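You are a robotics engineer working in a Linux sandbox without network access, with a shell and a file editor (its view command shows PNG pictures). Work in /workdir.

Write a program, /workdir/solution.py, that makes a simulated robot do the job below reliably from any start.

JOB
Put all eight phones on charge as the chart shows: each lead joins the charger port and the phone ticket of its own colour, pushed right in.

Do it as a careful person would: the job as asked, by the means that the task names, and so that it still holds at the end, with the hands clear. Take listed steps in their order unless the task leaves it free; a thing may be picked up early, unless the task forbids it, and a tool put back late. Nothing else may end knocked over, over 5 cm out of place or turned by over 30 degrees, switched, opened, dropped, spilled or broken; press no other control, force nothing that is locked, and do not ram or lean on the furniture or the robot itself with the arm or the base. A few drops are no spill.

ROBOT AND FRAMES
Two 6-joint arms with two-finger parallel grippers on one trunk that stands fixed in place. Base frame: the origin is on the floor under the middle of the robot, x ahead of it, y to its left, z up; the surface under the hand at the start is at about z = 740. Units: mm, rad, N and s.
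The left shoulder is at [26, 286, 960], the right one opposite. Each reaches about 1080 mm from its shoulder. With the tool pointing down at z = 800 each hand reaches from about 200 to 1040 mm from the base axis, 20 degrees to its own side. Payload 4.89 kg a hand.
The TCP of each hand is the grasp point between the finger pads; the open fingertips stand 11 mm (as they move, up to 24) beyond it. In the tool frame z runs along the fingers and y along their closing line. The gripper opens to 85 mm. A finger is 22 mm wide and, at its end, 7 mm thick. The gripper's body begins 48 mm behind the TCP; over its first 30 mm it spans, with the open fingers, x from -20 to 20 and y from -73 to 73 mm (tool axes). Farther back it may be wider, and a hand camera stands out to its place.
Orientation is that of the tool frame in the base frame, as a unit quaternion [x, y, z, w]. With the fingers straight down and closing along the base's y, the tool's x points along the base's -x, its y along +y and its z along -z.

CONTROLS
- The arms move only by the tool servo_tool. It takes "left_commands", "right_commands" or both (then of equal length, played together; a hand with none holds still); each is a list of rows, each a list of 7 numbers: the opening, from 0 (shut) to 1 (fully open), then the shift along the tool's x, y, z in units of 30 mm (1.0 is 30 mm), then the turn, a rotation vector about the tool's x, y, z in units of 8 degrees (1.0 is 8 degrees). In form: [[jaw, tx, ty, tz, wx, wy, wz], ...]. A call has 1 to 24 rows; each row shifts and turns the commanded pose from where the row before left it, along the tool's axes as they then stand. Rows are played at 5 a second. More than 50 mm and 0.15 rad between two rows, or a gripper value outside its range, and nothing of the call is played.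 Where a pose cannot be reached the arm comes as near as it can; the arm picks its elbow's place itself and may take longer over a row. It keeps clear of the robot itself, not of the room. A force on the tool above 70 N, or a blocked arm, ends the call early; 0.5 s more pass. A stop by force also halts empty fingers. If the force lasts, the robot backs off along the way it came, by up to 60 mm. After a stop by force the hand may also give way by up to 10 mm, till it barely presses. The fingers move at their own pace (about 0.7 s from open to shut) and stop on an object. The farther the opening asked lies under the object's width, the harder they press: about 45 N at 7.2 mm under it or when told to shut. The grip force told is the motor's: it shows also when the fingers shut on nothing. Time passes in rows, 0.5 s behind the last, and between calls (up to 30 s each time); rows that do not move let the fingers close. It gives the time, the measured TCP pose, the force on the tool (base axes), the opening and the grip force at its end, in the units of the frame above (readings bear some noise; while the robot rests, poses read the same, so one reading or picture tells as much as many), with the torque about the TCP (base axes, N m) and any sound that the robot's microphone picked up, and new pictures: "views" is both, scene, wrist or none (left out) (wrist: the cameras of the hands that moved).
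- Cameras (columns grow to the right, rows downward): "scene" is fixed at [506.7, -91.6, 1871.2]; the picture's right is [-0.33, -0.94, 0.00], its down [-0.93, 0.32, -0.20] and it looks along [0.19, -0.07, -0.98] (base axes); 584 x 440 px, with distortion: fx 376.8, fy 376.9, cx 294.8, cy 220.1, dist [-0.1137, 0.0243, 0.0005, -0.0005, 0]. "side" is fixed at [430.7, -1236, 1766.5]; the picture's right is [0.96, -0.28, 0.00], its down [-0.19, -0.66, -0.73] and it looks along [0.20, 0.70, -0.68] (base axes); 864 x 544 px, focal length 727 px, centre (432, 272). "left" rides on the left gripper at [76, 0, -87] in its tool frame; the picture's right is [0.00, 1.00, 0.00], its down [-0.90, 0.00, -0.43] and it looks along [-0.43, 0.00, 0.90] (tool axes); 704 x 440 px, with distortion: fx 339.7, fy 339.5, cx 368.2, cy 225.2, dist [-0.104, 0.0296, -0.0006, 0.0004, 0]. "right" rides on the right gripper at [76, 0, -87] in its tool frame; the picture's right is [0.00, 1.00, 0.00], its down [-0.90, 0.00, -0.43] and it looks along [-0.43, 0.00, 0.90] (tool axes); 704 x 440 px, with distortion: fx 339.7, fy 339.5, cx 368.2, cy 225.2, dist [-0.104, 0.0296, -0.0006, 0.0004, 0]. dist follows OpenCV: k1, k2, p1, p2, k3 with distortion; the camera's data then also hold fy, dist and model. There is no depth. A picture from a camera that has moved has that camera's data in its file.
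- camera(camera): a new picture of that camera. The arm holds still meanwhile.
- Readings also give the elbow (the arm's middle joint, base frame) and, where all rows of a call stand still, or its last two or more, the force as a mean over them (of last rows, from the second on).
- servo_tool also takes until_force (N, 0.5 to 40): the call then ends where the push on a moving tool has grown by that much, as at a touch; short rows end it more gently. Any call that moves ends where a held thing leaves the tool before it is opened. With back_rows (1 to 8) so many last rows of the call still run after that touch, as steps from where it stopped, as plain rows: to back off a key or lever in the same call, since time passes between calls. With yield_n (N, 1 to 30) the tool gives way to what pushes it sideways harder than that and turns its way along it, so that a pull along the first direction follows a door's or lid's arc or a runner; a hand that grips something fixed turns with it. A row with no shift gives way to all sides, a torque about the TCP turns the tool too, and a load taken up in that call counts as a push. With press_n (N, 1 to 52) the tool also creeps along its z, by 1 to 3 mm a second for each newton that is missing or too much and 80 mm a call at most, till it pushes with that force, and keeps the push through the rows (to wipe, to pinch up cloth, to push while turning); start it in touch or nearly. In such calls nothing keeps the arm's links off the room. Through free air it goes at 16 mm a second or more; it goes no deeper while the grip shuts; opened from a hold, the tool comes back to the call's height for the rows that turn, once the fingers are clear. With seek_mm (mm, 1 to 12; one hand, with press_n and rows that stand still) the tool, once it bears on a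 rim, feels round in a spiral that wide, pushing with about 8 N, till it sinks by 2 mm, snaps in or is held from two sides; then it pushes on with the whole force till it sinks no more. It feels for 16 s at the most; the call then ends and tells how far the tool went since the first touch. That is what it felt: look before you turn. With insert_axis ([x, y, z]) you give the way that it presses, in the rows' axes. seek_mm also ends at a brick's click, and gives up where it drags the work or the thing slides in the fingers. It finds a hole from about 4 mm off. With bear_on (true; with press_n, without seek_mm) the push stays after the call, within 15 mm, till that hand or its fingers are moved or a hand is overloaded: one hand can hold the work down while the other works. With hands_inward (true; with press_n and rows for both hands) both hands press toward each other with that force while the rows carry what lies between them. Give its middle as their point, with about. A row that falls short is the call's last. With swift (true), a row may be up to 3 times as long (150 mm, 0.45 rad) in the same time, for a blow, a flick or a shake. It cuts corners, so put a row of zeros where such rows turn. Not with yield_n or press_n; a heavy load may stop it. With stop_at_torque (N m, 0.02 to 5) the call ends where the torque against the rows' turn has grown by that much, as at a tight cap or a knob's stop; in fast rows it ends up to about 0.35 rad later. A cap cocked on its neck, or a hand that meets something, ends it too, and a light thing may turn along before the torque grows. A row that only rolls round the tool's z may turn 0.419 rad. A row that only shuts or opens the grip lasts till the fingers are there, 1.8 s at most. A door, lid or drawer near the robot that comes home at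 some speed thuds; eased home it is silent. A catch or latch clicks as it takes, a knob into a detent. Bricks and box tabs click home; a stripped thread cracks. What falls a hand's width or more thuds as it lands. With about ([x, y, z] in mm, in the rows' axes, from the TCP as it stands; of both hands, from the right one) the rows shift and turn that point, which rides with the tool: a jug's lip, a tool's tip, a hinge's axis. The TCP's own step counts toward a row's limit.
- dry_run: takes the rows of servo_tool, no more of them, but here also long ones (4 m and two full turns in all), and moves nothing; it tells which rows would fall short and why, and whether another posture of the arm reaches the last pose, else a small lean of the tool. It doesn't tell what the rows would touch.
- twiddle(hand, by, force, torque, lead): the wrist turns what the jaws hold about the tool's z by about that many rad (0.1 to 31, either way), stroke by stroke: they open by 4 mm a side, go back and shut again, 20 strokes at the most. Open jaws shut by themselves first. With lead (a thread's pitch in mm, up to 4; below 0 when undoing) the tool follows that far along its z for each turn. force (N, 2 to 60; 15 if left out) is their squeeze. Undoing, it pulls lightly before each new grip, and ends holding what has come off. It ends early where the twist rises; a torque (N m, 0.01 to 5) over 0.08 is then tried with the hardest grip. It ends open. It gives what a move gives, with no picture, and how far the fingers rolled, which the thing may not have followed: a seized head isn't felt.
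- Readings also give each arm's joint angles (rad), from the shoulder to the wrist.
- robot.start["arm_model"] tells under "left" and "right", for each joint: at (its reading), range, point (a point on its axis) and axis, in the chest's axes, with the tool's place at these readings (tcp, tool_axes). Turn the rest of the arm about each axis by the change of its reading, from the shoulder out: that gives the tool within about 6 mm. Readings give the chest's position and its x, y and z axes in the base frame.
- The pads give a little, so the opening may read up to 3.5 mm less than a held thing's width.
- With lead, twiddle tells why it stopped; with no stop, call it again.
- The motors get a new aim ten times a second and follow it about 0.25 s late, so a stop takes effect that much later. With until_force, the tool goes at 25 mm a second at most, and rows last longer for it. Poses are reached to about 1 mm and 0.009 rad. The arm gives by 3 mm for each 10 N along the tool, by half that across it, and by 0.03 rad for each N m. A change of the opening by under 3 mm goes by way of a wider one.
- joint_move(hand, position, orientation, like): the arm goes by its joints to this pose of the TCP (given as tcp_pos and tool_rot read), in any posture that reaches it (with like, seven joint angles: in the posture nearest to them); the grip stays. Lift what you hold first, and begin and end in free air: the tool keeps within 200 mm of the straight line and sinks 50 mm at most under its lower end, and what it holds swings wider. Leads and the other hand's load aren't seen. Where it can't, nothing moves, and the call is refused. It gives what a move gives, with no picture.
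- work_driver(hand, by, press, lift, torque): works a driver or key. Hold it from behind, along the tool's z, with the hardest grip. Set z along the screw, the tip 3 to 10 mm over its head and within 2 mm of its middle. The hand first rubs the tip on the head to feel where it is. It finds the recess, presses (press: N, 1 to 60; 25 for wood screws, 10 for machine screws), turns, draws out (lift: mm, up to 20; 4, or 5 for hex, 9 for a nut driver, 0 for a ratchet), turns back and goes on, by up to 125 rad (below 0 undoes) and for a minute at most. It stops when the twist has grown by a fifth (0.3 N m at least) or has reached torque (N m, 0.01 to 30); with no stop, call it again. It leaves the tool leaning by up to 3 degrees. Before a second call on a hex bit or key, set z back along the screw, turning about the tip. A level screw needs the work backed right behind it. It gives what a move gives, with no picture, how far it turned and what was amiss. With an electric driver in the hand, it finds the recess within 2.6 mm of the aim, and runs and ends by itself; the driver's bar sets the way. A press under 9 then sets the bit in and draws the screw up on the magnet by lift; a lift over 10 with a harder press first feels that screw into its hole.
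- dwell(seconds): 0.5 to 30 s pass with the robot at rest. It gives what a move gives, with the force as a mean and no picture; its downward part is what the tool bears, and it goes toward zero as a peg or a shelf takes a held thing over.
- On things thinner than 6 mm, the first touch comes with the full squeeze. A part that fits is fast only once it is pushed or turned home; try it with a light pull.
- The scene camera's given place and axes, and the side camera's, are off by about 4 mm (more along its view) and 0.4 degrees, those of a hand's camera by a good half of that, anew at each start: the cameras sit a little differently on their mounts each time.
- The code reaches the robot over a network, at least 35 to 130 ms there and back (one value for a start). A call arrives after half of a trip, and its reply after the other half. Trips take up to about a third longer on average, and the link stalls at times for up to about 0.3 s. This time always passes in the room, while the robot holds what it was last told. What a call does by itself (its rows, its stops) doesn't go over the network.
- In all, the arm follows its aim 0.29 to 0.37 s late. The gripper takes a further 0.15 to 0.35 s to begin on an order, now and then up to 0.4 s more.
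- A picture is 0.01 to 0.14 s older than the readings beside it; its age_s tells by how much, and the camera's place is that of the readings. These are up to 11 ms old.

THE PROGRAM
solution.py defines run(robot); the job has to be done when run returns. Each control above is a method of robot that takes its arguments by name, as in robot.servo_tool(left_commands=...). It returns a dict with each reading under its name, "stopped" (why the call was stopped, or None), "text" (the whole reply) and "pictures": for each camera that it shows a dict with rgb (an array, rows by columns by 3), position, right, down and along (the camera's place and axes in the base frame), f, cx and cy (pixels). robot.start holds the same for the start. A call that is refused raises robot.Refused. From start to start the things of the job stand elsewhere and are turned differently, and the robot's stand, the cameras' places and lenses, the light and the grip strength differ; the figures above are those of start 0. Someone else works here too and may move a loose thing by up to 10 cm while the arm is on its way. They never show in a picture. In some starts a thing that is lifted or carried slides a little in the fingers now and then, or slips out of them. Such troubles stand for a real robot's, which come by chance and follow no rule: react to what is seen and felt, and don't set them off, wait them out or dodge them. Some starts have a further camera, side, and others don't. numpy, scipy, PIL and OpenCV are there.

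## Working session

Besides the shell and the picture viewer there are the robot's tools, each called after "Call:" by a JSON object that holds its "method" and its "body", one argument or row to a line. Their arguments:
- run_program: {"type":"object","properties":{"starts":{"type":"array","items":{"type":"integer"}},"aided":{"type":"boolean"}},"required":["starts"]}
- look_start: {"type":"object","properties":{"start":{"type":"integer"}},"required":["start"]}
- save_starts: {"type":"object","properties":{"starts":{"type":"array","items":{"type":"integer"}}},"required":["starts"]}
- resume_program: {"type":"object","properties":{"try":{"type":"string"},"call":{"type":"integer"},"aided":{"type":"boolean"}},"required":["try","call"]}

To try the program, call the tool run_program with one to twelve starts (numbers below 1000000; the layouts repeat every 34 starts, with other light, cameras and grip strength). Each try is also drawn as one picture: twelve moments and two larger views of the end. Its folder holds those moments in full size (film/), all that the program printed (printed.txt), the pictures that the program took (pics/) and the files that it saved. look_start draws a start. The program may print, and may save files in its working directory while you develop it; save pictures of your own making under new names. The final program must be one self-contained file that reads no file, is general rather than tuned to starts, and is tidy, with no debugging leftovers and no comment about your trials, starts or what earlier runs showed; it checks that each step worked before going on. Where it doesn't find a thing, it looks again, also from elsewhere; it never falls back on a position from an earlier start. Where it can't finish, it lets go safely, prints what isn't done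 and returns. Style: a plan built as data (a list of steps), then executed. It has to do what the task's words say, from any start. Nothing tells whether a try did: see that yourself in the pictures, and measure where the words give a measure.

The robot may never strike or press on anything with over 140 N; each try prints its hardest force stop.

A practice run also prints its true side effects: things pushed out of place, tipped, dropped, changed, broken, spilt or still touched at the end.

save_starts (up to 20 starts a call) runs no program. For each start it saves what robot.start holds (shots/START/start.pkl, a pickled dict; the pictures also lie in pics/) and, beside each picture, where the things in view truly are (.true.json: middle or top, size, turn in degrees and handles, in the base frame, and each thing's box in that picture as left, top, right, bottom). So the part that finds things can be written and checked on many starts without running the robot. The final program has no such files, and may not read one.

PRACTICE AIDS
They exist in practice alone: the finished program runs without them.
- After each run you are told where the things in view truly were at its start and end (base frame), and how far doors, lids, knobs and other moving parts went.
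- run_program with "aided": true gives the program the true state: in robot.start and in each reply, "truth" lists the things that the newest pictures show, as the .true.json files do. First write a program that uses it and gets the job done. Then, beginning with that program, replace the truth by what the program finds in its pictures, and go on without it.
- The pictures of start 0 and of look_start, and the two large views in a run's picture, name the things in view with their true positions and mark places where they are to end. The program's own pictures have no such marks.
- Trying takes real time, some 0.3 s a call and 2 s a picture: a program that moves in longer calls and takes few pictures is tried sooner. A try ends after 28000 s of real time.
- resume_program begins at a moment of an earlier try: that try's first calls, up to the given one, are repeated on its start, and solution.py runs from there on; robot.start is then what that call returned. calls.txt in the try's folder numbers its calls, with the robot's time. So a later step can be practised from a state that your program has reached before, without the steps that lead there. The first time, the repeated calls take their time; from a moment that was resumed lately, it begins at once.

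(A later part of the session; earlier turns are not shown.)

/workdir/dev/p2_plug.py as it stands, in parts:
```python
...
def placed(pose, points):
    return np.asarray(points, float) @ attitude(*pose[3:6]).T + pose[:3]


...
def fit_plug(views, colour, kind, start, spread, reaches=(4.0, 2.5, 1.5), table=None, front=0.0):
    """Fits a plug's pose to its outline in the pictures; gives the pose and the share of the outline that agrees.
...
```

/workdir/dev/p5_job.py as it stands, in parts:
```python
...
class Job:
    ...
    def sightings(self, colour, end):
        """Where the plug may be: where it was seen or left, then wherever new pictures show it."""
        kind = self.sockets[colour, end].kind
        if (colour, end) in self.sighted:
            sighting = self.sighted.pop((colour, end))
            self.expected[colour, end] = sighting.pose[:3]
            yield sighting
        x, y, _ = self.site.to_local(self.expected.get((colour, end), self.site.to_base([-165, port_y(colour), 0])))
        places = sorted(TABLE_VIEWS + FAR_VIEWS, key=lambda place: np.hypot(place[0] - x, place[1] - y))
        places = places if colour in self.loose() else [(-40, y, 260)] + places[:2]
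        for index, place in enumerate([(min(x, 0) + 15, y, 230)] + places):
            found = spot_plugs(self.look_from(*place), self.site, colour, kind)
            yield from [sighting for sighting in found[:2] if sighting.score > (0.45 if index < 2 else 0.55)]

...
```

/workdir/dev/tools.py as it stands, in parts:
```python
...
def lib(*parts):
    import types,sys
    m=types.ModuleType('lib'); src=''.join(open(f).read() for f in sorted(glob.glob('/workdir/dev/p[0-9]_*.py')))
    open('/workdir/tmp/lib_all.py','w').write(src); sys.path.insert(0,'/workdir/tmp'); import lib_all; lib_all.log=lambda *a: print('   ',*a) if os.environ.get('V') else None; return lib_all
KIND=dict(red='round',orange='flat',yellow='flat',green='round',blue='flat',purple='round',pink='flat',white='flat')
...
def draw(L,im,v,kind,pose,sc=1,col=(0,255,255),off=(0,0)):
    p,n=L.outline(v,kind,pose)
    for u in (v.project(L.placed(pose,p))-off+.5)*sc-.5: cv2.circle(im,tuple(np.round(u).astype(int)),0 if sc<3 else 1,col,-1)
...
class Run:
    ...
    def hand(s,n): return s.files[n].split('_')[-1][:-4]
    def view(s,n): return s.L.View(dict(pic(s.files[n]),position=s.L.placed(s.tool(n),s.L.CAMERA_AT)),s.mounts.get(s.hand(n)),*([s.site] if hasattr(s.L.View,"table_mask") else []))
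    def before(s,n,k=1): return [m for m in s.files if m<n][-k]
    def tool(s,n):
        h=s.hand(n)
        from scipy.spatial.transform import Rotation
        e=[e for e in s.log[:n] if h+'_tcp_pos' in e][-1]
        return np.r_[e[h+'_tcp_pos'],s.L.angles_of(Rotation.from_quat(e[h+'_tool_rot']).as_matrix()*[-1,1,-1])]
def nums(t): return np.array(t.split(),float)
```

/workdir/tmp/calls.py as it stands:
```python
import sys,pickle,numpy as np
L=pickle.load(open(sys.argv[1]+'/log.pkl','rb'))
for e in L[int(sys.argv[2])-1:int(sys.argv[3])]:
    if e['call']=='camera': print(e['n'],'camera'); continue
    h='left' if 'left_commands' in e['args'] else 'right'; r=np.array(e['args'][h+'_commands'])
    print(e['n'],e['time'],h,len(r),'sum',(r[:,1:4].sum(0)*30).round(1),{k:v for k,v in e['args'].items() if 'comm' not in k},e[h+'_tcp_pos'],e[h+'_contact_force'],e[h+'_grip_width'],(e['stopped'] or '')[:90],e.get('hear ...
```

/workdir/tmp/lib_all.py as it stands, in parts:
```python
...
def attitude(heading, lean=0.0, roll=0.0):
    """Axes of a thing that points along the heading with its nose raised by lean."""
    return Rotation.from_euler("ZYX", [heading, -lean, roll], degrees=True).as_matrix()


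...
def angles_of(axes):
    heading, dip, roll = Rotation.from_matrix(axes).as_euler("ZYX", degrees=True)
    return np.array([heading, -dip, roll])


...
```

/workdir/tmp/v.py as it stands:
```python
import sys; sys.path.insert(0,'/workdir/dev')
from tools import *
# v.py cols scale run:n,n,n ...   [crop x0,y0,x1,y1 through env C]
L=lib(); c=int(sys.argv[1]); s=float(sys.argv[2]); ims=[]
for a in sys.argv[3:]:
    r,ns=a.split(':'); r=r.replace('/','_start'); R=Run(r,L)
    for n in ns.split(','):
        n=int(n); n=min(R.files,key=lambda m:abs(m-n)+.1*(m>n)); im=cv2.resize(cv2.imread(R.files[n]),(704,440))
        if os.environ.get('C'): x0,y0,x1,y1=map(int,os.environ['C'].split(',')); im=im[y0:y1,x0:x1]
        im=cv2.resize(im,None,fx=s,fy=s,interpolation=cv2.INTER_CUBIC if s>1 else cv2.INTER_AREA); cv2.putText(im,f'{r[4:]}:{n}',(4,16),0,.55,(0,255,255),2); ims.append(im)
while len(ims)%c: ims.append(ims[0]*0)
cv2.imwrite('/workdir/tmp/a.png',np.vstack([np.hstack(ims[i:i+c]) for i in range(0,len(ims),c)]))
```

```bash
cd /workdir && sed -i 's/(0.45 if index < 2 else 0.55)/(0.4 if index < 2 else 0.55)/' dev/p5_job.py && for d in runs/026_*; do echo "$d: $(grep -c . $d/log.txt) $(tail -2 $d/log.txt | head -1 | cut -c1-22)"; grep -E "TROUBLE|HEARD|LOWER" $d/log.txt | cut -c1-110; done; python tmp/e35.py 026
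```

```text
runs/026_start165: 274  472 p472   799s 1459r
runs/026_start171: 253  447 p447   810s 1473r
runs/026_start173: 270  472 p472   798s 1461r
runs/026_start175: 293  556 p556  1048s 1742r
 138 p138   313s  599r TROUBLE other leads crowd the plug
 156 p151   360s  664r HEARD pop
runs/026_start180: 336  562 p562   973s 1677r
 304 p285   558s 1022r TROUBLE the plug didn't go in
runs/026_start181: 339  690 p690  1257s 2191r
 245 p242   444s  903r TROUBLE something is in the fingers' way
 389 p389   689s 1315r TROUBLE other leads crowd the plug
 453 p447   800s 1479r TROUBLE the fingers shut to 17.2 mm
 524 p512   945s 1672r TROUBLE the other hand missed the plug
 573 p561  1046s 1808r TROUBLE the other hand missed the plug
 612 p600  1125s 1920r TROUBLE the other hand missed the plug
runs/026_start182: 281  458 p458   773s 1403r
runs/026_start183: 285  492 p492   864s 1550r
runs/026_start184: 260  485 p485   877s 1580r
 109 p109   220s  420r TROUBLE other leads crowd the plug
runs/026_start186: 486 1099 p1095 1968s 3399r
 207 p207   420s  830r TROUBLE the plug wasn't found
 225 p220   463s  881r HEARD pop
 287 p281   562s 1038r TROUBLE the fingers shut to 7.3 mm
 319 p314   625s 1116r HEARD pop
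 355 p355   679s 1198r TROUBLE the plug wasn't found
 387 p382   744s 1265r HEARD pop
 418 p418   790s 1339r TROUBLE the plug wasn't found
 450 p445   854s 1418r HEARD pop
 485 p485   914s 1515r TROUBLE the plug wasn't found
 517 p512   978s 1583r HEARD pop
 548 p548  1024s 1648r TROUBLE the plug wasn't found
 580 p575  1089s 1714r HEARD pop
 638 p638  1180s 1850r TROUBLE the plug wasn't found
 670 p665  1243s 1927r HEARD pop
 693 p693  1279s 2011r TROUBLE the plug wasn't found
 994 p961  1781s 3033r TROUBLE the plug didn't go in
1043 p1031 1872s 3220r TROUBLE the plug didn't go in
runs/026_start193: 257  455 p455   828s 1578r
runs/026_start198: 243  430 p430   763s 1425r
usb 107 first try 99 snap in enter 0 2nd push 0
  entered stopped False 73 [2.9 3.4 4.2 4.8 5.2]
  entered stopped True 31 [3.3 3.4 4.1 4.5 4.7]
  seen x [-0.9 -0.6  1.   2.4  2.7] corr with gap 0.24 gap [-2.1 -1.4 -0.5  0.3  0.9]
     026/180 gre [ 0.7 -4.9] 0 0.6 2.1! 1.9! 1.9! 5.0(3) | 5.0
     026/180 whi [ 1.5 -0.7] 4 0.53 1.0! 4.2! | 0.2S
     026/180 gre [ 2.6 -0.2] 5 0.85 1.3! 1.0! 1.0! 1.5! 1.3! 1.2! 1.1! 3.5! | -0.6S
     026/181 gre [ 1.3 -1.5] 4 0.76 2.6! 3.9! | 0.1S
     026/181 whi [-0.6 -1.2] 3 0.47 1.5! 4.7(5) | -1.5S
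     026/184 pur [ 1.7 -2.2] -9 0.8 2.1! 3.9(8) | 0.0S
     026/186 yel [ 2.  -1.2] 0 0.69 -1.9! -1.8! -1.5! -2.1! -1.9! -1.9! 0.1! -2.6! | 
     026/186 yel [ 1.2 -2. ] -7 0.76 -0.3! 4.0! | 3.2
flat 59 first try 56 snap in enter 3 2nd push 0
  entered stopped False 40 [3.4 3.7 4.2 4.8 5.5]
  entered stopped True 16 [3.1 3.4 4.4 5.6 5.6]
  seen x [-1.5  -0.72  0.2   1.46  2.1 ] corr with gap -0.13 gap [-3.2 -2.1 -1.2  0.   0.4]
     026/173 ora [0.2 1.4] 3 0.8 2.2! 2.4! 2.1! 4.6(8) | -2.0S
     026/182 pin [-0.2 -1. ] 0 0.79 -0.3! 0.5! 4.4(7) | -1.3S
     026/193 pin [-1.3 -0.3] -2 0.59 1.1! 0.9! 4.1! | -0.4S
round 36 first try 36 snap in enter 0 2nd push 0
  entered stopped False 36 [4.2 5.2 6.4 7.3 7.6]
  seen x [-0.2   -0.125  0.85   1.525  1.8  ] corr with gap 0.34 gap [-1.4 -1.4 -0.6  0.4  0.7]
```

```bash
cd /workdir && sed -n '/ 453 p447/,/ 660 p/p' runs/026_start181/log.txt | cut -c1-170 | grep -v -E "inspect|order|survey" | head -70; echo; awk '$1>=925 && $1<=1075' runs/026_start186/log.txt | cut -c1-170 | grep -v -E "inspect|order|survey|ready"
```

```text
 453 p447   800s 1479r TROUBLE the fingers shut to 17.2 mm
 466 p466   820s 1506r == free_lead purple
 473 p473   832s 1518r pinch right [-132.6 -481.1 24.3 -117.9 0.0 0.0] 14.00 cost 17.94 0.31 260
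 475 p473   839s 1523r down [0.3 1.3 -0.0 0.0 0.1 0.2] [-0.6 1.8 0.1] False
 476 p473   840s 1526r width 2.00 [-0.5 0.0 0.5]
 477 p473   843s 1533r place [-215.0 -490.0 -180.0] 11.40
 498 p498   882s 1596r == plug_in purple charger
 503 p503   898s 1610r sight right [-209.6 -503.6 12.9 -140.2 -1.1 88.8] 0.79 -> [-208.2 -504.0 7.9 -137.7 -10.9 90.7] 0.86
 503 p503   898s 1610r grip right [-212.6 -507.9 24.5 -137.7 -0.0 0.2] 18.00 0.00
 505 p503   903s 1613r down [-0.1 -2.4 -0.2 0.2 -0.2 -0.1] [0.9 0.1 1.2] False
 506 p503   904s 1614r width 8.40 [-0.4 0.1 0.9]
 506 p503   904s 1614r taken 8.40 [-0.4 0.1 0.9] [-212.8 -510.3 24.4 -137.5 -0.2 0.1]
 513 p512   919s 1637r meet [2.5 8.9 7.1 0.5 -0.2 -0.0] False
 513 p512   919s 1637r width [29.6]
 516 p512   926s 1645r FAILED the other hand missed the plug
 516 p512   926s 1648r place [25.0 -490.0 -30.0] 10.20
 524 p512   945s 1672r TROUBLE the other hand missed the plug
 537 p537   963s 1695r == plug_in purple charger
 542 p542   978s 1708r sight right [-193.2 -465.5 4.0 138.0 -0.1 -0.7] 0.58 -> [-190.2 -462.8 7.7 131.5 0.0 87.7] 0.54
 542 p542   978s 1709r rival [-191.5 -461.2 4.5 131.3 -0.0 -0.0] 0.80
 548 p548   992s 1725r sight right [-193.2 -463.4 14.0 133.2 -0.1 91.7] 0.75 -> [-189.8 -462.8 7.9 131.0 0.2 87.2] 0.45
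 548 p548   992s 1725r rival [-191.6 -461.3 4.5 131.5 -0.0 -0.0] 0.88
 552 p552  1000s 1734r sight right [35.5 -487.1 4.0 14.9 0.3 -0.1] 0.48 -> [28.3 -490.7 7.8 8.6 -12.4 88.8] 0.88
 552 p552  1000s 1734r grip right [34.1 -489.7 24.2 8.6 -0.0 -0.3] 18.00 0.00
 554 p552  1005s 1737r down [-0.4 -0.3 0.1 0.1 0.0 0.3] [0.9 -0.1 1.2] False
 555 p552  1006s 1738r width 8.50 [0.1 -0.1 -1.0]
 555 p552  1006s 1738r taken 8.50 [0.1 -0.1 -1.0] [32.6 -490.0 24.3 8.7 -0.0 0.0]
 562 p561  1020s 1764r meet [-1.2 5.9 5.7 -0.1 0.0 0.1] False
 562 p561  1020s 1764r width [29.6]
 565 p561  1028s 1773r FAILED the other hand missed the plug
 565 p561  1028s 1775r place [5.0 -590.0 -45.0] 13.36
 573 p561  1046s 1808r TROUBLE the other hand missed the plug
 586 p586  1065s 1839r == plug_in purple charger
 591 p591  1078s 1851r sight right [7.0 -590.2 5.3 5.0 -0.6 90.8] 0.79 -> [4.9 -589.0 7.8 -5.2 -14.6 88.7] 0.87
 591 p591  1078s 1851r grip right [10.7 -589.4 24.0 -5.1 -0.0 -0.3] 18.00 0.00
 593 p591  1083s 1854r down [0.9 -1.1 0.4 0.2 0.0 -0.0] [0.4 0.5 0.8] True
 594 p591  1085s 1856r width 8.40 [0.2 -0.3 -0.6]
 594 p591  1085s 1856r taken 8.40 [0.2 -0.3 -0.6] [11.7 -590.5 24.5 -4.9 0.0 -0.3]
 601 p600  1099s 1880r meet [0.7 7.6 8.9 0.1 0.1 0.1] False
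 601 p600  1099s 1880r width [29.6]
 604 p600  1107s 1889r FAILED the other hand missed the plug
 604 p600  1107s 1891r place [25.0 -390.0 15.0] 13.51
 612 p600  1125s 1920r TROUBLE the other hand missed the plug
 625 p625  1143s 1947r == plug_in purple charger
 630 p630  1156s 1962r sight right [27.0 -393.2 4.0 69.8 -0.5 3.5] 0.94 -> [24.8 -389.2 7.9 54.4 -13.8 81.0] 0.86
 630 p630  1156s 1962r grip right [27.7 -384.0 24.1 54.9 -0.0 -2.2] 18.00 0.00
 632 p630  1161s 1968r down [0.7 1.0 1.9 -0.3 -0.2 0.1] [0.5 0.1 0.5] False
 633 p630  1163s 1970r width 8.40 [-0.6 0.1 -0.1]
 633 p630  1163s 1970r taken 8.40 [-0.6 0.1 -0.1] [28.3 -383.1 26.0 54.7 0.1 -2.5]
 640 p639  1177s 2002r meet [0.2 0.8 -0.1 0.3 0.0 0.1] True
 641 p639  1178s 2005r width [16.2] [0.6 -2.7 2.9]
 646 p646  1187s 2024r landing [-220.2 -170.2] 0.00 side -1.00 aside 17.00
 649 p649  1192s 2039r hold [20.0 0.0 -19.7] 0 seen [1.4 0.2 -1.4] [0.7 -0.7 -0.1] 0.84
 651 p649  1196s 2053r ready (0, 0) [-0.2 0.1 0.2 -0.1]
 652 p649  1197s 2058r ready (0, 0) [0.3 0.4 0.5 0.5]
 654 p653  1200s 2072r enter [3.8 -0.0 0.1 -0.1] [-1.0 0.0 1.0] True
 655 p653  1202s 2082r push 0.81 [-16.7 4.7 5.7] ['snap'] False
 657 p653  1206s 2093r == plug_in purple phone
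 664 p664  1220s 2113r sight right [-253.0 -89.5 4.5 142.7 -0.6 -0.3] 0.96 -> [-252.5 -89.8 4.5 143.1 -0.0 0.0] 0.98
 664 p664  1220s 2113r grip right [-238.5 -100.3 24.5 143.1 -0.0 0.0] 19.00 0.01
 666 p664  1225s 2118r down [1.6 2.0 0.6 0.2 0.4 -0.2] [-1.0 0.2 0.3] False
 667 p664  1226s 2120r width 9.30 [-0.1 0.5 -0.2]
 667 p664  1226s 2120r taken 9.30 [-0.1 0.5 -0.2] [-236.9 -98.3 25.0 143.3 0.4 -0.2]
 670 p670  1233s 2141r hold [17.4 0.0 -20.6] 0.44 seen [1.5 -0.4 -1.3] [0.4 1.3 0.0] 0.62
 672 p670  1236s 2147r ready (0, 0) [0.7 0.4 -0.7 0.4]
 673 p670  1237s 2150r ready (0, 0) [-0.1 0.2 0.1 -0.2]
 675 p674  1240s 2158r enter [6.7 -0.2 0.0 -0.1] [-3.1 -0.1 3.1] False
 676 p674  1242s 2164r push -0.01 [-5.3 0.2 2.8] ['snap'] True
 692 p692  1263s 2197r == park

 925 p923  1669s 2718r down [1.6 0.6 -1.0 0.0 0.1 -0.2] [-0.4 -0.1 -0.1] False
 926 p923  1671s 2719r width 11.70 [0.7 -1.3 1.1]
 926 p923  1671s 2719r taken 11.70 [0.7 -1.3 1.1] [-207.0 25.0 23.7 -100.7 0.1 -0.2]
 929 p929  1676s 2733r hold [18.4 -0.0 -20.4] 0.10 seen [-0.4 0.1 0.0] [-0.4 -4.2 0.0] 0.86
 934 p933  1683s 2749r enter [3.8 0.0 -0.1 0.3] [-7.8 0.0 0.2] False
 935 p933  1685s 2754r push -1.75 [-21.6 1.7 1.4] ['snap'] False
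 937 p933  1689s 2758r == plug_in yellow charger
 942 p942  1697s 2768r sight right [4.0 -489.1 4.0 55.7 0.1 0.1] 0.95 -> [3.5 -488.1 4.3 54.7 -8.4 -3.2] 0.79
 942 p942  1697s 2769r rival [6.8 -488.8 3.3 49.6 -0.0 -0.0] 0.38
 942 p942  1697s 2769r grip right [-6.9 -502.0 25.0 55.0 -0.0 -1.6] 26.00 0.00
 944 p942  1703s 2775r down [-0.0 -1.4 1.2 0.0 -0.1 -0.1] [-0.2 -0.7 0.2] False
 945 p942  1704s 2776r width 15.80 [0.8 0.8 0.8]
 945 p942  1704s 2776r taken 15.80 [0.8 0.8 0.8] [-6.8 -503.4 26.4 55.0 -0.1 -1.6]
 948 p948  1711s 2790r landing [-220.2 170.2] 6.00 side 1.00 aside -17.00
 951 p951  1716s 2802r hold [18.4 0.0 -22.0] 8.29 seen [2.0 0.3 -1.2] [-0.3 0.5 -0.1] 0.69
 958 p957  1724s 2839r enter [-1.9 1.3 -0.5 0.2] [-4.2 1.1 0.9] True
 962 p961  1729s 2861r enter [-1.8 1.9 -0.5 0.6] [-4.3 0.8 1.4] True
 965 p961  1733s 2878r enter [-1.5 1.7 -1.0 0.1] [-1.8 0.9 -0.1] True
 970 p961  1739s 2902r enter [-2.1 1.7 -0.0 0.4] [-3.4 0.6 1.6] True
 973 p961  1744s 2920r enter [-1.9 0.9 -2.1 -0.1] [-4.2 0.3 2.7] True
 978 p961  1750s 2944r enter [-1.9 -1.1 -1.0 -0.2] [-3.5 -0.9 1.1] True
 981 p961  1754s 2964r enter [0.1 1.8 -1.1 0.3] [-2.5 2.3 0.4] True
 984 p961  1758s 2982r enter [-2.6 -0.7 -1.7 0.0] [-2.6 -1.6 1.0] True
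 985 p961  1760s 2987r FAILED the plug didn't go in
 986 p961  1762s 3000r place [25.0 -370.0 30.0] 7.62
 994 p961  1781s 3033r TROUBLE the plug didn't go in
1007 p1007 1800s 3057r == plug_in yellow charger
1012 p1012 1811s 3070r sight right [26.1 -367.1 4.0 36.1 -0.5 0.3] 0.90 -> [25.4 -367.3 4.0 37.1 -0.0 -0.0] 0.84
1012 p1012 1811s 3071r rival [27.5 -369.1 3.3 33.8 0.0 -0.0] 0.40
1012 p1012 1811s 3072r grip right [11.5 -377.9 24.5 37.1 -0.0 -0.0] 26.00 0.00
1014 p1012 1818s 3077r down [0.4 -1.8 1.9 -0.2 -0.1 -0.1] [0.6 0.4 -0.2] False
1015 p1012 1819s 3078r width 16.10 [-0.8 0.7 -0.2]
1015 p1012 1819s 3078r taken 16.10 [-0.8 0.7 -0.2] [11.9 -379.7 26.5 37.0 -0.1 -0.1]
1018 p1018 1826s 3093r landing [-156.2 253.6] 16.96 side 1.00 aside 9.00
1021 p1021 1833s 3105r hold [18.3 0.0 -22.4] -0.14 seen [1.2 0.2 -2.0] [0.0 -7.4 -0.2] 0.76
1028 p1027 1842s 3138r enter [-0.3 2.0 -0.2 0.3] [-1.0 0.4 0.4] True
1032 p1031 1846s 3160r enter [4.0 0.2 0.7 0.1] [1.5 0.1 0.1] True
1033 p1031 1848s 3168r push 3.24 [-1.1 -1.0 1.9] [] True
1034 p1031 1850s 3175r FAILED the plug didn't go in
1035 p1031 1853s 3186r place [-115.0 -550.0 -30.0] 14.06
1043 p1031 1872s 3220r TROUBLE the plug didn't go in
1056 p1056 1892s 3247r == plug_in yellow charger
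1061 p1061 1903s 3258r sight right [-113.5 -550.5 4.0 -20.0 -1.7 0.4] 0.95 -> [-113.1 -549.8 4.3 -23.9 -8.3 -2.8] 0.70
1061 p1061 1903s 3259r rival [-113.9 -552.8 3.4 -27.3 -15.2 4.0] 0.33
1061 p1061 1903s 3260r grip right [-128.8 -542.4 25.0 -23.7 -0.0 -1.4] 26.00 0.00
1063 p1061 1909s 3264r down [-0.0 0.8 1.2 0.4 0.0 0.2] [0.6 0.1 -0.4] False
1064 p1061 1910s 3266r width 16.20 [0.0 0.1 0.0]
1064 p1061 1910s 3266r taken 16.20 [0.0 0.1 0.0] [-128.8 -541.7 26.2 -23.3 0.0 -1.2]
1067 p1067 1917s 3280r landing [-243.0 67.5] 16.96 side 1.00 aside 9.00
1070 p1070 1922s 3291r hold [17.6 -0.0 -21.9] 8.27 seen [1.0 0.0 -1.4] [-0.5 -2.6 0.1] 0.85
1075 p1074 1929s 3321r enter [3.8 0.5 0.6 0.0] [-8.8 -2.6 4.0] False
```

```bash
cd /workdir && python tmp/v.py 3 1 026/181:510,512,559,561,598,600,637,639 && cp tmp/a.png tmp/b.png && C=220,180,520,440 python tmp/v.py 4 1.3 026/186:951,957,961,1018,1021,1027,1031,1074 && sed -n '/ 1028 p\|^1028/,+6p' runs/026_start186/log.txt | cut -c1-150; python tmp/calls.py runs/026_start186 1031 1034
```

```text
1028 p1027 1842s 3138r enter [-0.3 2.0 -0.2 0.3] [-1.0 0.4 0.4] True
1029 p1027 1842s 3143r ready (0, 0) [-0.1 -1.8 0.2 -0.3]
1030 p1027 1844s 3148r ready (0, 0) [0.4 0.0 0.3 -0.3]
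1032 p1031 1846s 3160r enter [4.0 0.2 0.7 0.1] [1.5 0.1 0.1] True
1033 p1031 1848s 3168r push 3.24 [-1.1 -1.0 1.9] [] True
1034 p1031 1850s 3175r FAILED the plug didn't go in
1035 p1031 1853s 3186r place [-115.0 -550.0 -30.0] 14.06
1031 camera
1032 1846.3 right 10 sum [-10.6   0.    0.3] {'until_force': 10} [801.8, -112.3, 793.7] [1.5, 0.1, 0.1] 16.1 stopped in row 10 (right hand): the force on the tool changed by as much as was asked; the  []
1033 1848.4 right 9 sum [-11.   -0.   -0.1] {'until_force': 20} [803.7, -112.0, 793.9] [-1.1, -1.0, 1.9] 16.1 stopped in row 8 (right hand): the force on the tool changed by as much as was asked; the   []
1034 1850.1 right 5 sum [13.8 -0.   0.2] {} [790.9, -112.1, 793.2] [1.1, 0.8, -0.3] 16.1   []
```

View /workdir/tmp/b.png

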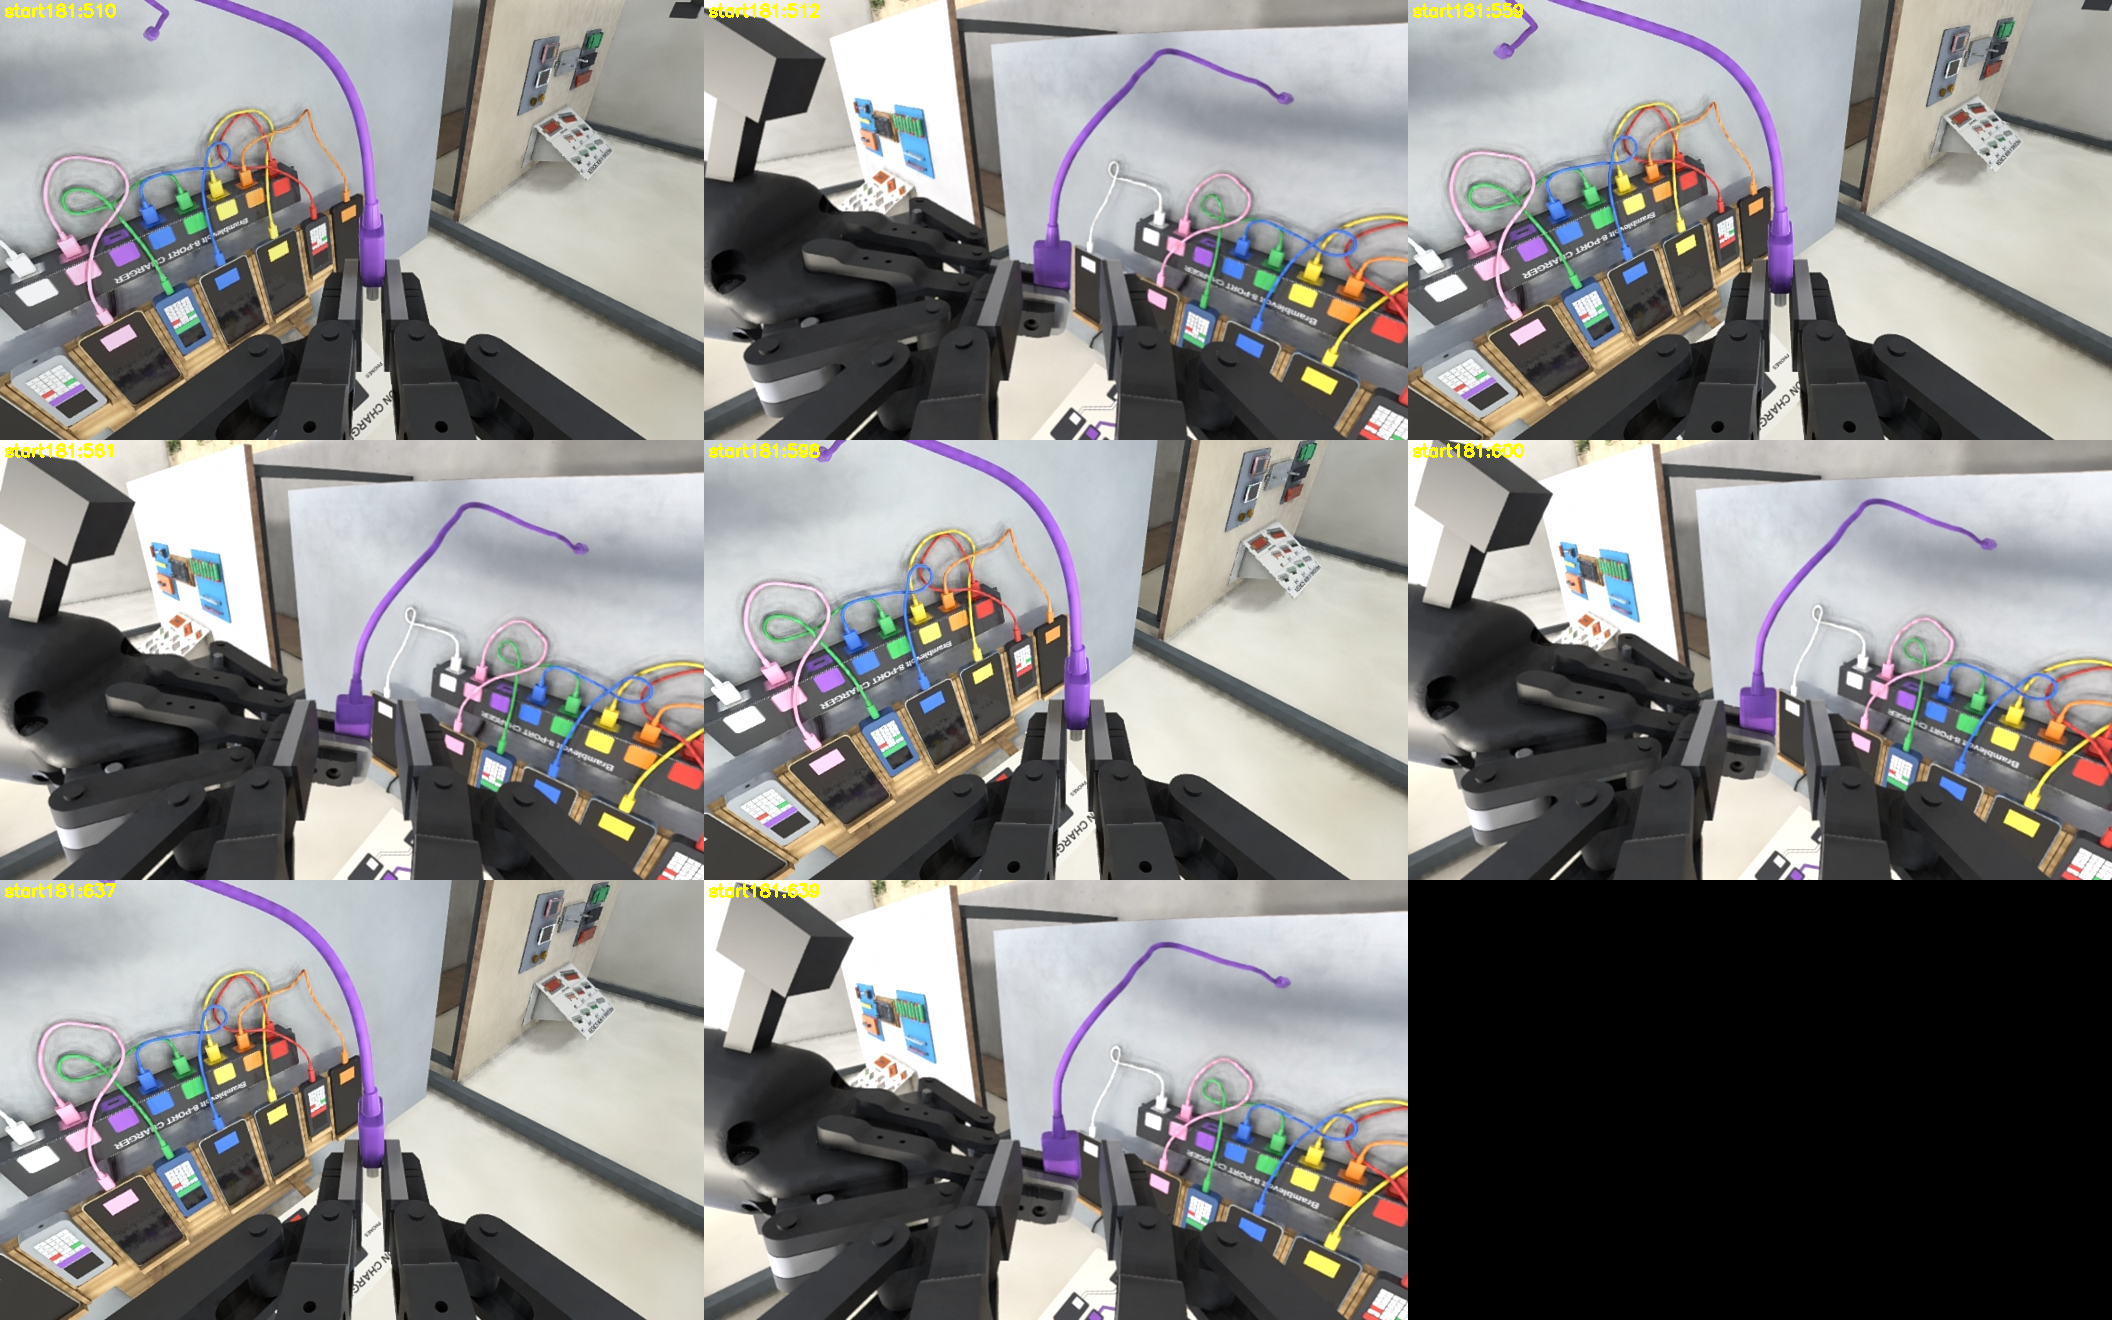

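View /workdir/tmp/a.png

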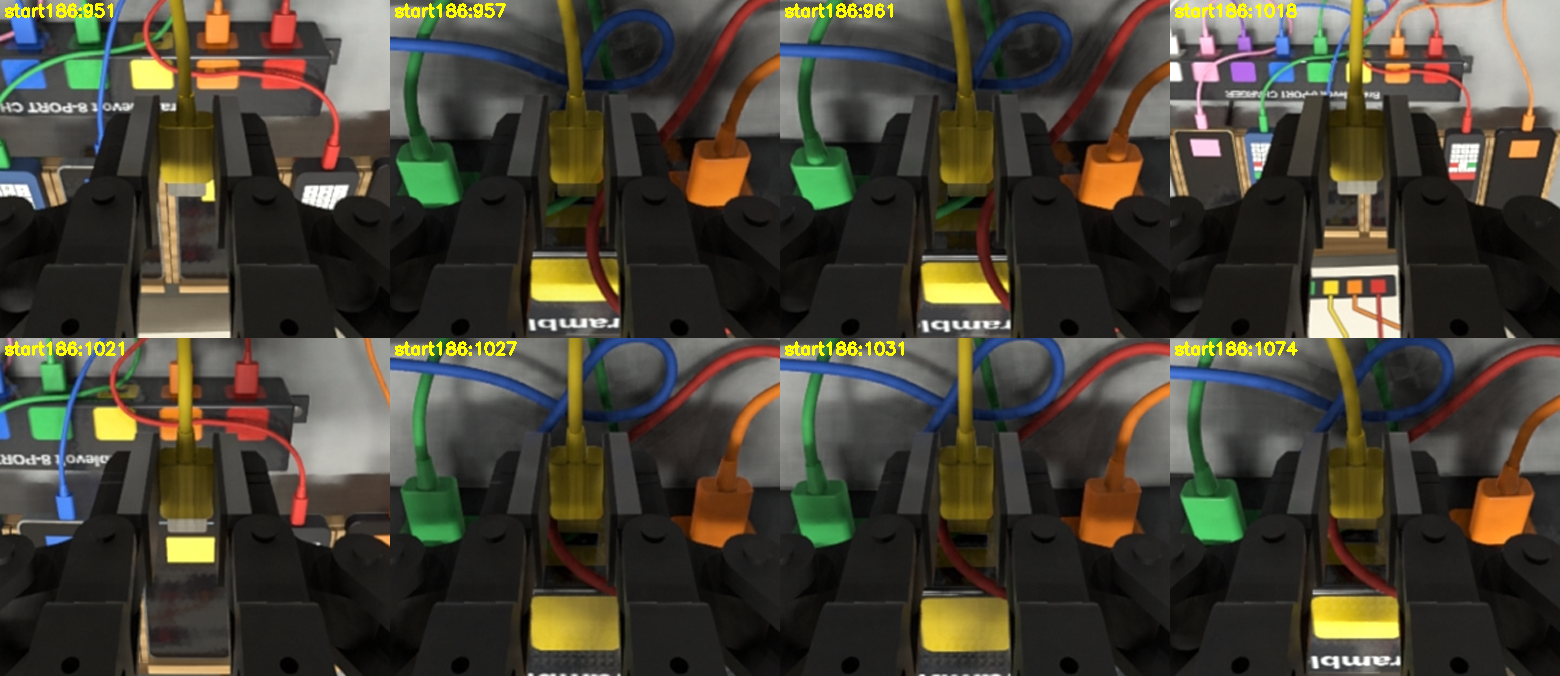

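```bash
cd /workdir && cat > tmp/e45.py <<'EOF'
import sys; sys.path.insert(0,'/workdir/dev')
from tools import *
L=lib()
tiles=[]
for d in sorted(glob.glob('runs/017_*')+glob.glob('runs/020_*')+glob.glob('runs/023_*')+glob.glob('runs/024_*')+glob.glob('runs/026_*')):
    R=Run(d,L)
    for i,l in enumerate(R.lines):
        m=re.search(r'^\s*(\d+) .*== (\w+) ?(\w*) ?(\w*)',l)
        if m: cur=(m[3],m[4]); continue
        m=re.search(r'sight \w+ \[(.*?)\] (\S+) -> \[(.*?)\] (\S+)',l)
        if m: plug=nums(m[3])
        m=re.search(r'taken (\S+) \[.*?\] \[(.*?)\]',l)
        if m: hand=nums(m[2])
        m=re.search(r'^\s*\d+ p(\d+) .*meet \[(.*?)\] (\w+)',l)
        if m:
            c,e=cur; kind='usb' if e=='charger' else KIND[c]; n=int(m[1])
            t=R.tool(n); v=R.view(n)
            # plug as thought, from the giver's pose
            g=R.tool(R.before(n)); off=(plug[:3]-hand[:3])@L.attitude(*hand[3:])*[1,0,1]
            p=L.placed(g,off); thought=np.r_[p,R.site.heading,0,0]
            side=1 if R.hand(n)=='left' else -1
            thought[5]=45*side
            best=max((L.fit_plug([v],c,kind,np.r_[L.placed(thought,[0,dy,0]),thought[3:]],(3,4,1,10,2,2),(6.,4.,2.5,1.5),front=3.) for dy in(0,-4,4)),key=lambda f:f[1])
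            s,a=best
            ax=L.attitude(*thought[3:]); rel=L.angles_of(ax.T@L.attitude(*s[3:]))
            print(d[5:],c,kind,n,R.hand(n),'plug lean %.0f roll %.0f z %.1f hold lean %.0f off %s'%(plug[4],plug[5],plug[2],hand[4]-plug[4],off.round(1)),'seen',((s[:3]-thought[:3])@ax*[1,side,1]).round(1),(rel*[side,1,1]).round(),round(a,2),m[3],R.lines[i+1][22:40])
            im=cv2.resize(v.rgb[170:340,270:460,::-1].astype(np.uint8),None,fx=1.5,fy=1.5); draw(L,im,v,kind,s,1.5,off=(270,170)); draw(L,im,v,kind,thought,1.5,(0,0,255),off=(270,170)); tiles.append(im)
while len(tiles)%6: tiles.append(tiles[0]*0)
cv2.imwrite('tmp/a.png',np.vstack([np.hstack(tiles[i:i+6]) for i in range(0,len(tiles),6)]))
EOF
python tmp/e45.py
```

```text
Traceback (most recent call last):
  File "/workdir/tmp/e45.py", line 19, in <module>
    g=R.tool(R.before(n)); off=(plug[:3]-hand[:3])@L.attitude(*hand[3:])*[1,0,1]
                                         ^^^^
NameError: name 'hand' is not defined
```

View /workdir/tmp/a.png

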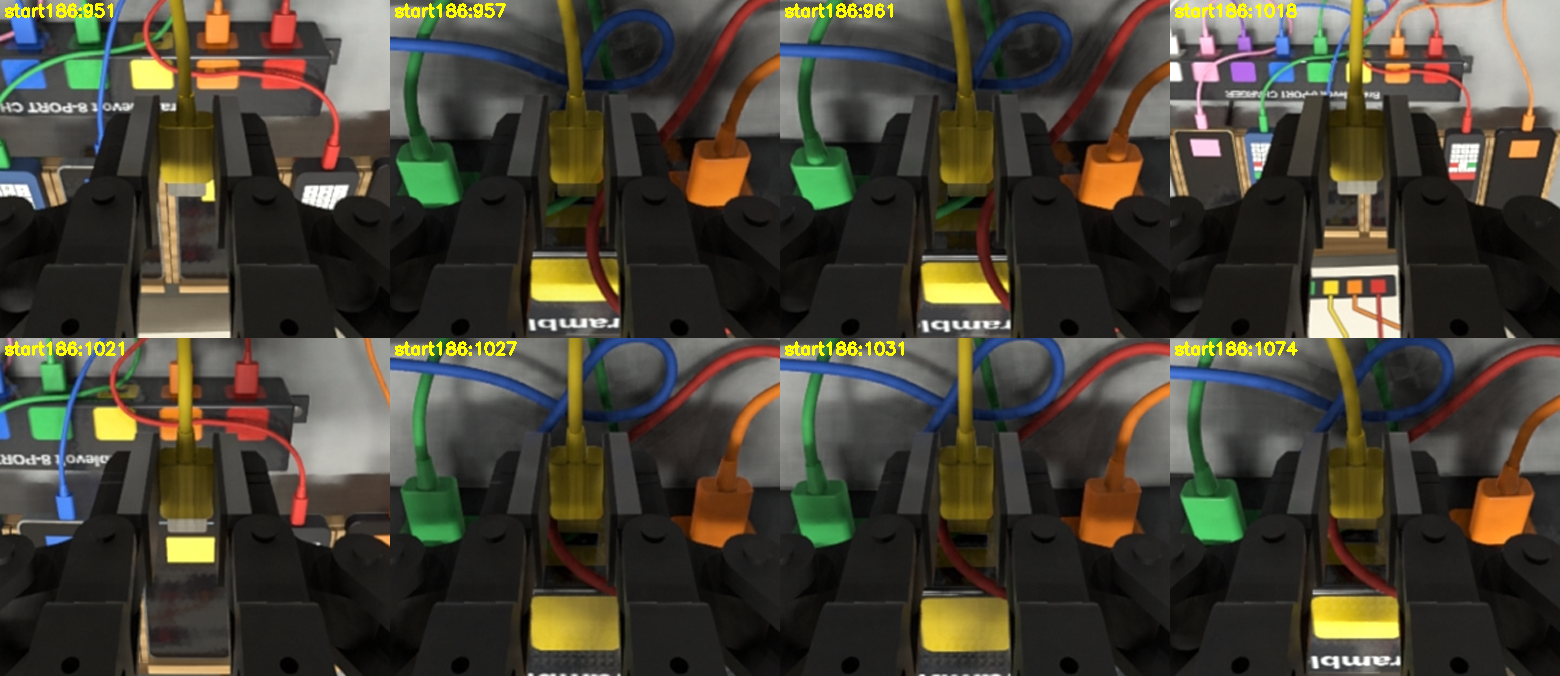

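```bash
cd /workdir && sed -i "s/glob.glob('runs\/017_\*')+//" tmp/e45.py && grep -h -m1 " taken " runs/020_start69/log.txt runs/023_start73/log.txt; python tmp/e45.py
```

```text
  38 p35     92s  234r taken 16.30 [-0.2 -0.9 -0.3] [-3.4 232.1 23.5 122.9 -0.0 0.3]
  39 p36     94s  197r taken 16.10 [0.0 0.2 0.1] [-135.5 183.2 25.4 121.7 0.0 -0.3]
020_start101 red usb 358 left plug lean 2 roll 90 z 8.6 hold lean -0 off [ -5.6  -0.  -17.9] seen [0.1 4.7 0.1] [ 0. -0. -0.] 0.22 True  width [16.5] [0.5
020_start73 pink flat 158 right plug lean -1 roll -62 z 5.9 hold lean 1 off [ -5.9  -0.  -21.7] seen [-0.5  4.  -0.3] [ 2. -2.  0.] 0.3 True  width [12.3] [-1.
020_start75 blue flat 322 right plug lean 6 roll 89 z 8.4 hold lean 0 off [ -5.9  -0.  -17.4] seen [0.4 0.8 0.9] [-1.  1. -0.] 0.31 True  width [12.0] [-0.
020_start86 pink usb 446 right plug lean -17 roll 67 z 7.9 hold lean 17 off [ -4.4   0.  -17.6] seen [ 0.1 -0.2 -1.2] [-2.  2.  1.] 0.26 False  width [30.3]
020_start86 pink flat 693 right plug lean 6 roll 86 z 8.0 hold lean 0 off [ -5.6   0.  -19.6] seen [ 0.1 -4.   0.1] [ 5. -5. -0.] 0.34 True  width [12.4] [0.8
023_start113 blue flat 384 right plug lean -6 roll -57 z 5.9 hold lean 6 off [ -5.8  -0.  -20.6] seen [ 0.7 -3.7 -0.1] [-3.  3. -0.] 0.31 True  width [12.7] [0.5
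023_start115 white flat 755 right plug lean 3 roll 94 z 7.2 hold lean 0 off [ -5.   -0.  -17.1] seen [-0.4 -4.1  0.5] [-1.  1. -0.] 0.2 True  width [12.0] [-0.
023_start73 pink flat 157 right plug lean 0 roll -61 z 5.9 hold lean 0 off [ -5.9  -0.  -21.2] seen [-0.  -4.   0.3] [ 1. -2. -0.] 0.32 True  width [12.0] [-0.
024_start141 pink flat 175 right plug lean 7 roll 51 z 8.0 hold lean 0 off [ -5.3  -0.  -19.7] seen [-1.   3.3 -0.5] [ 3. -3. -0.] 0.23 True  width [12.0] [-0.
024_start147 pink flat 1397 right plug lean 3 roll 93 z 7.0 hold lean -0 off [ -5.2   0.  -19.9] seen [-1.4 -4.4  0.1] [ 2. -3. -0.] 0.31 True  width [12.1] [-0.
026_start175 pink flat 205 right plug lean 4 roll 75 z 19.7 hold lean 0 off [ -7.   -0.  -16.1] seen [-1.5 -0.5  0.5] [-7.  8. -0.] 0.39 True  width [12.0] [0.3
026_start181 purple usb 512 left plug lean -11 roll 91 z 7.9 hold lean 11 off [ -7.6  -0.  -16.5] seen [0.6 1.4 0. ] [-1.  1. -0.] 0.21 False  width [29.6]
026_start181 purple usb 561 left plug lean -12 roll 89 z 7.8 hold lean 12 off [ -4.4  -0.  -16.5] seen [0.1 0.3 0. ] [-1.  2. -0.] 0.16 False  width [29.6]
026_start181 purple usb 600 left plug lean -15 roll 89 z 7.8 hold lean 15 off [ -6.9   0.  -16.7] seen [ 0.2  4.4 -0.1] [-0.  0. -0.] 0.21 False  width [29.6]
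026_start181 purple usb 639 left plug lean -14 roll 81 z 7.9 hold lean 14 off [ -7.    0.  -18.1] seen [ 2.4 -2.4  0.2] [ 4. -5.  0.] 0.26 True  width [16.2] [0.6
```

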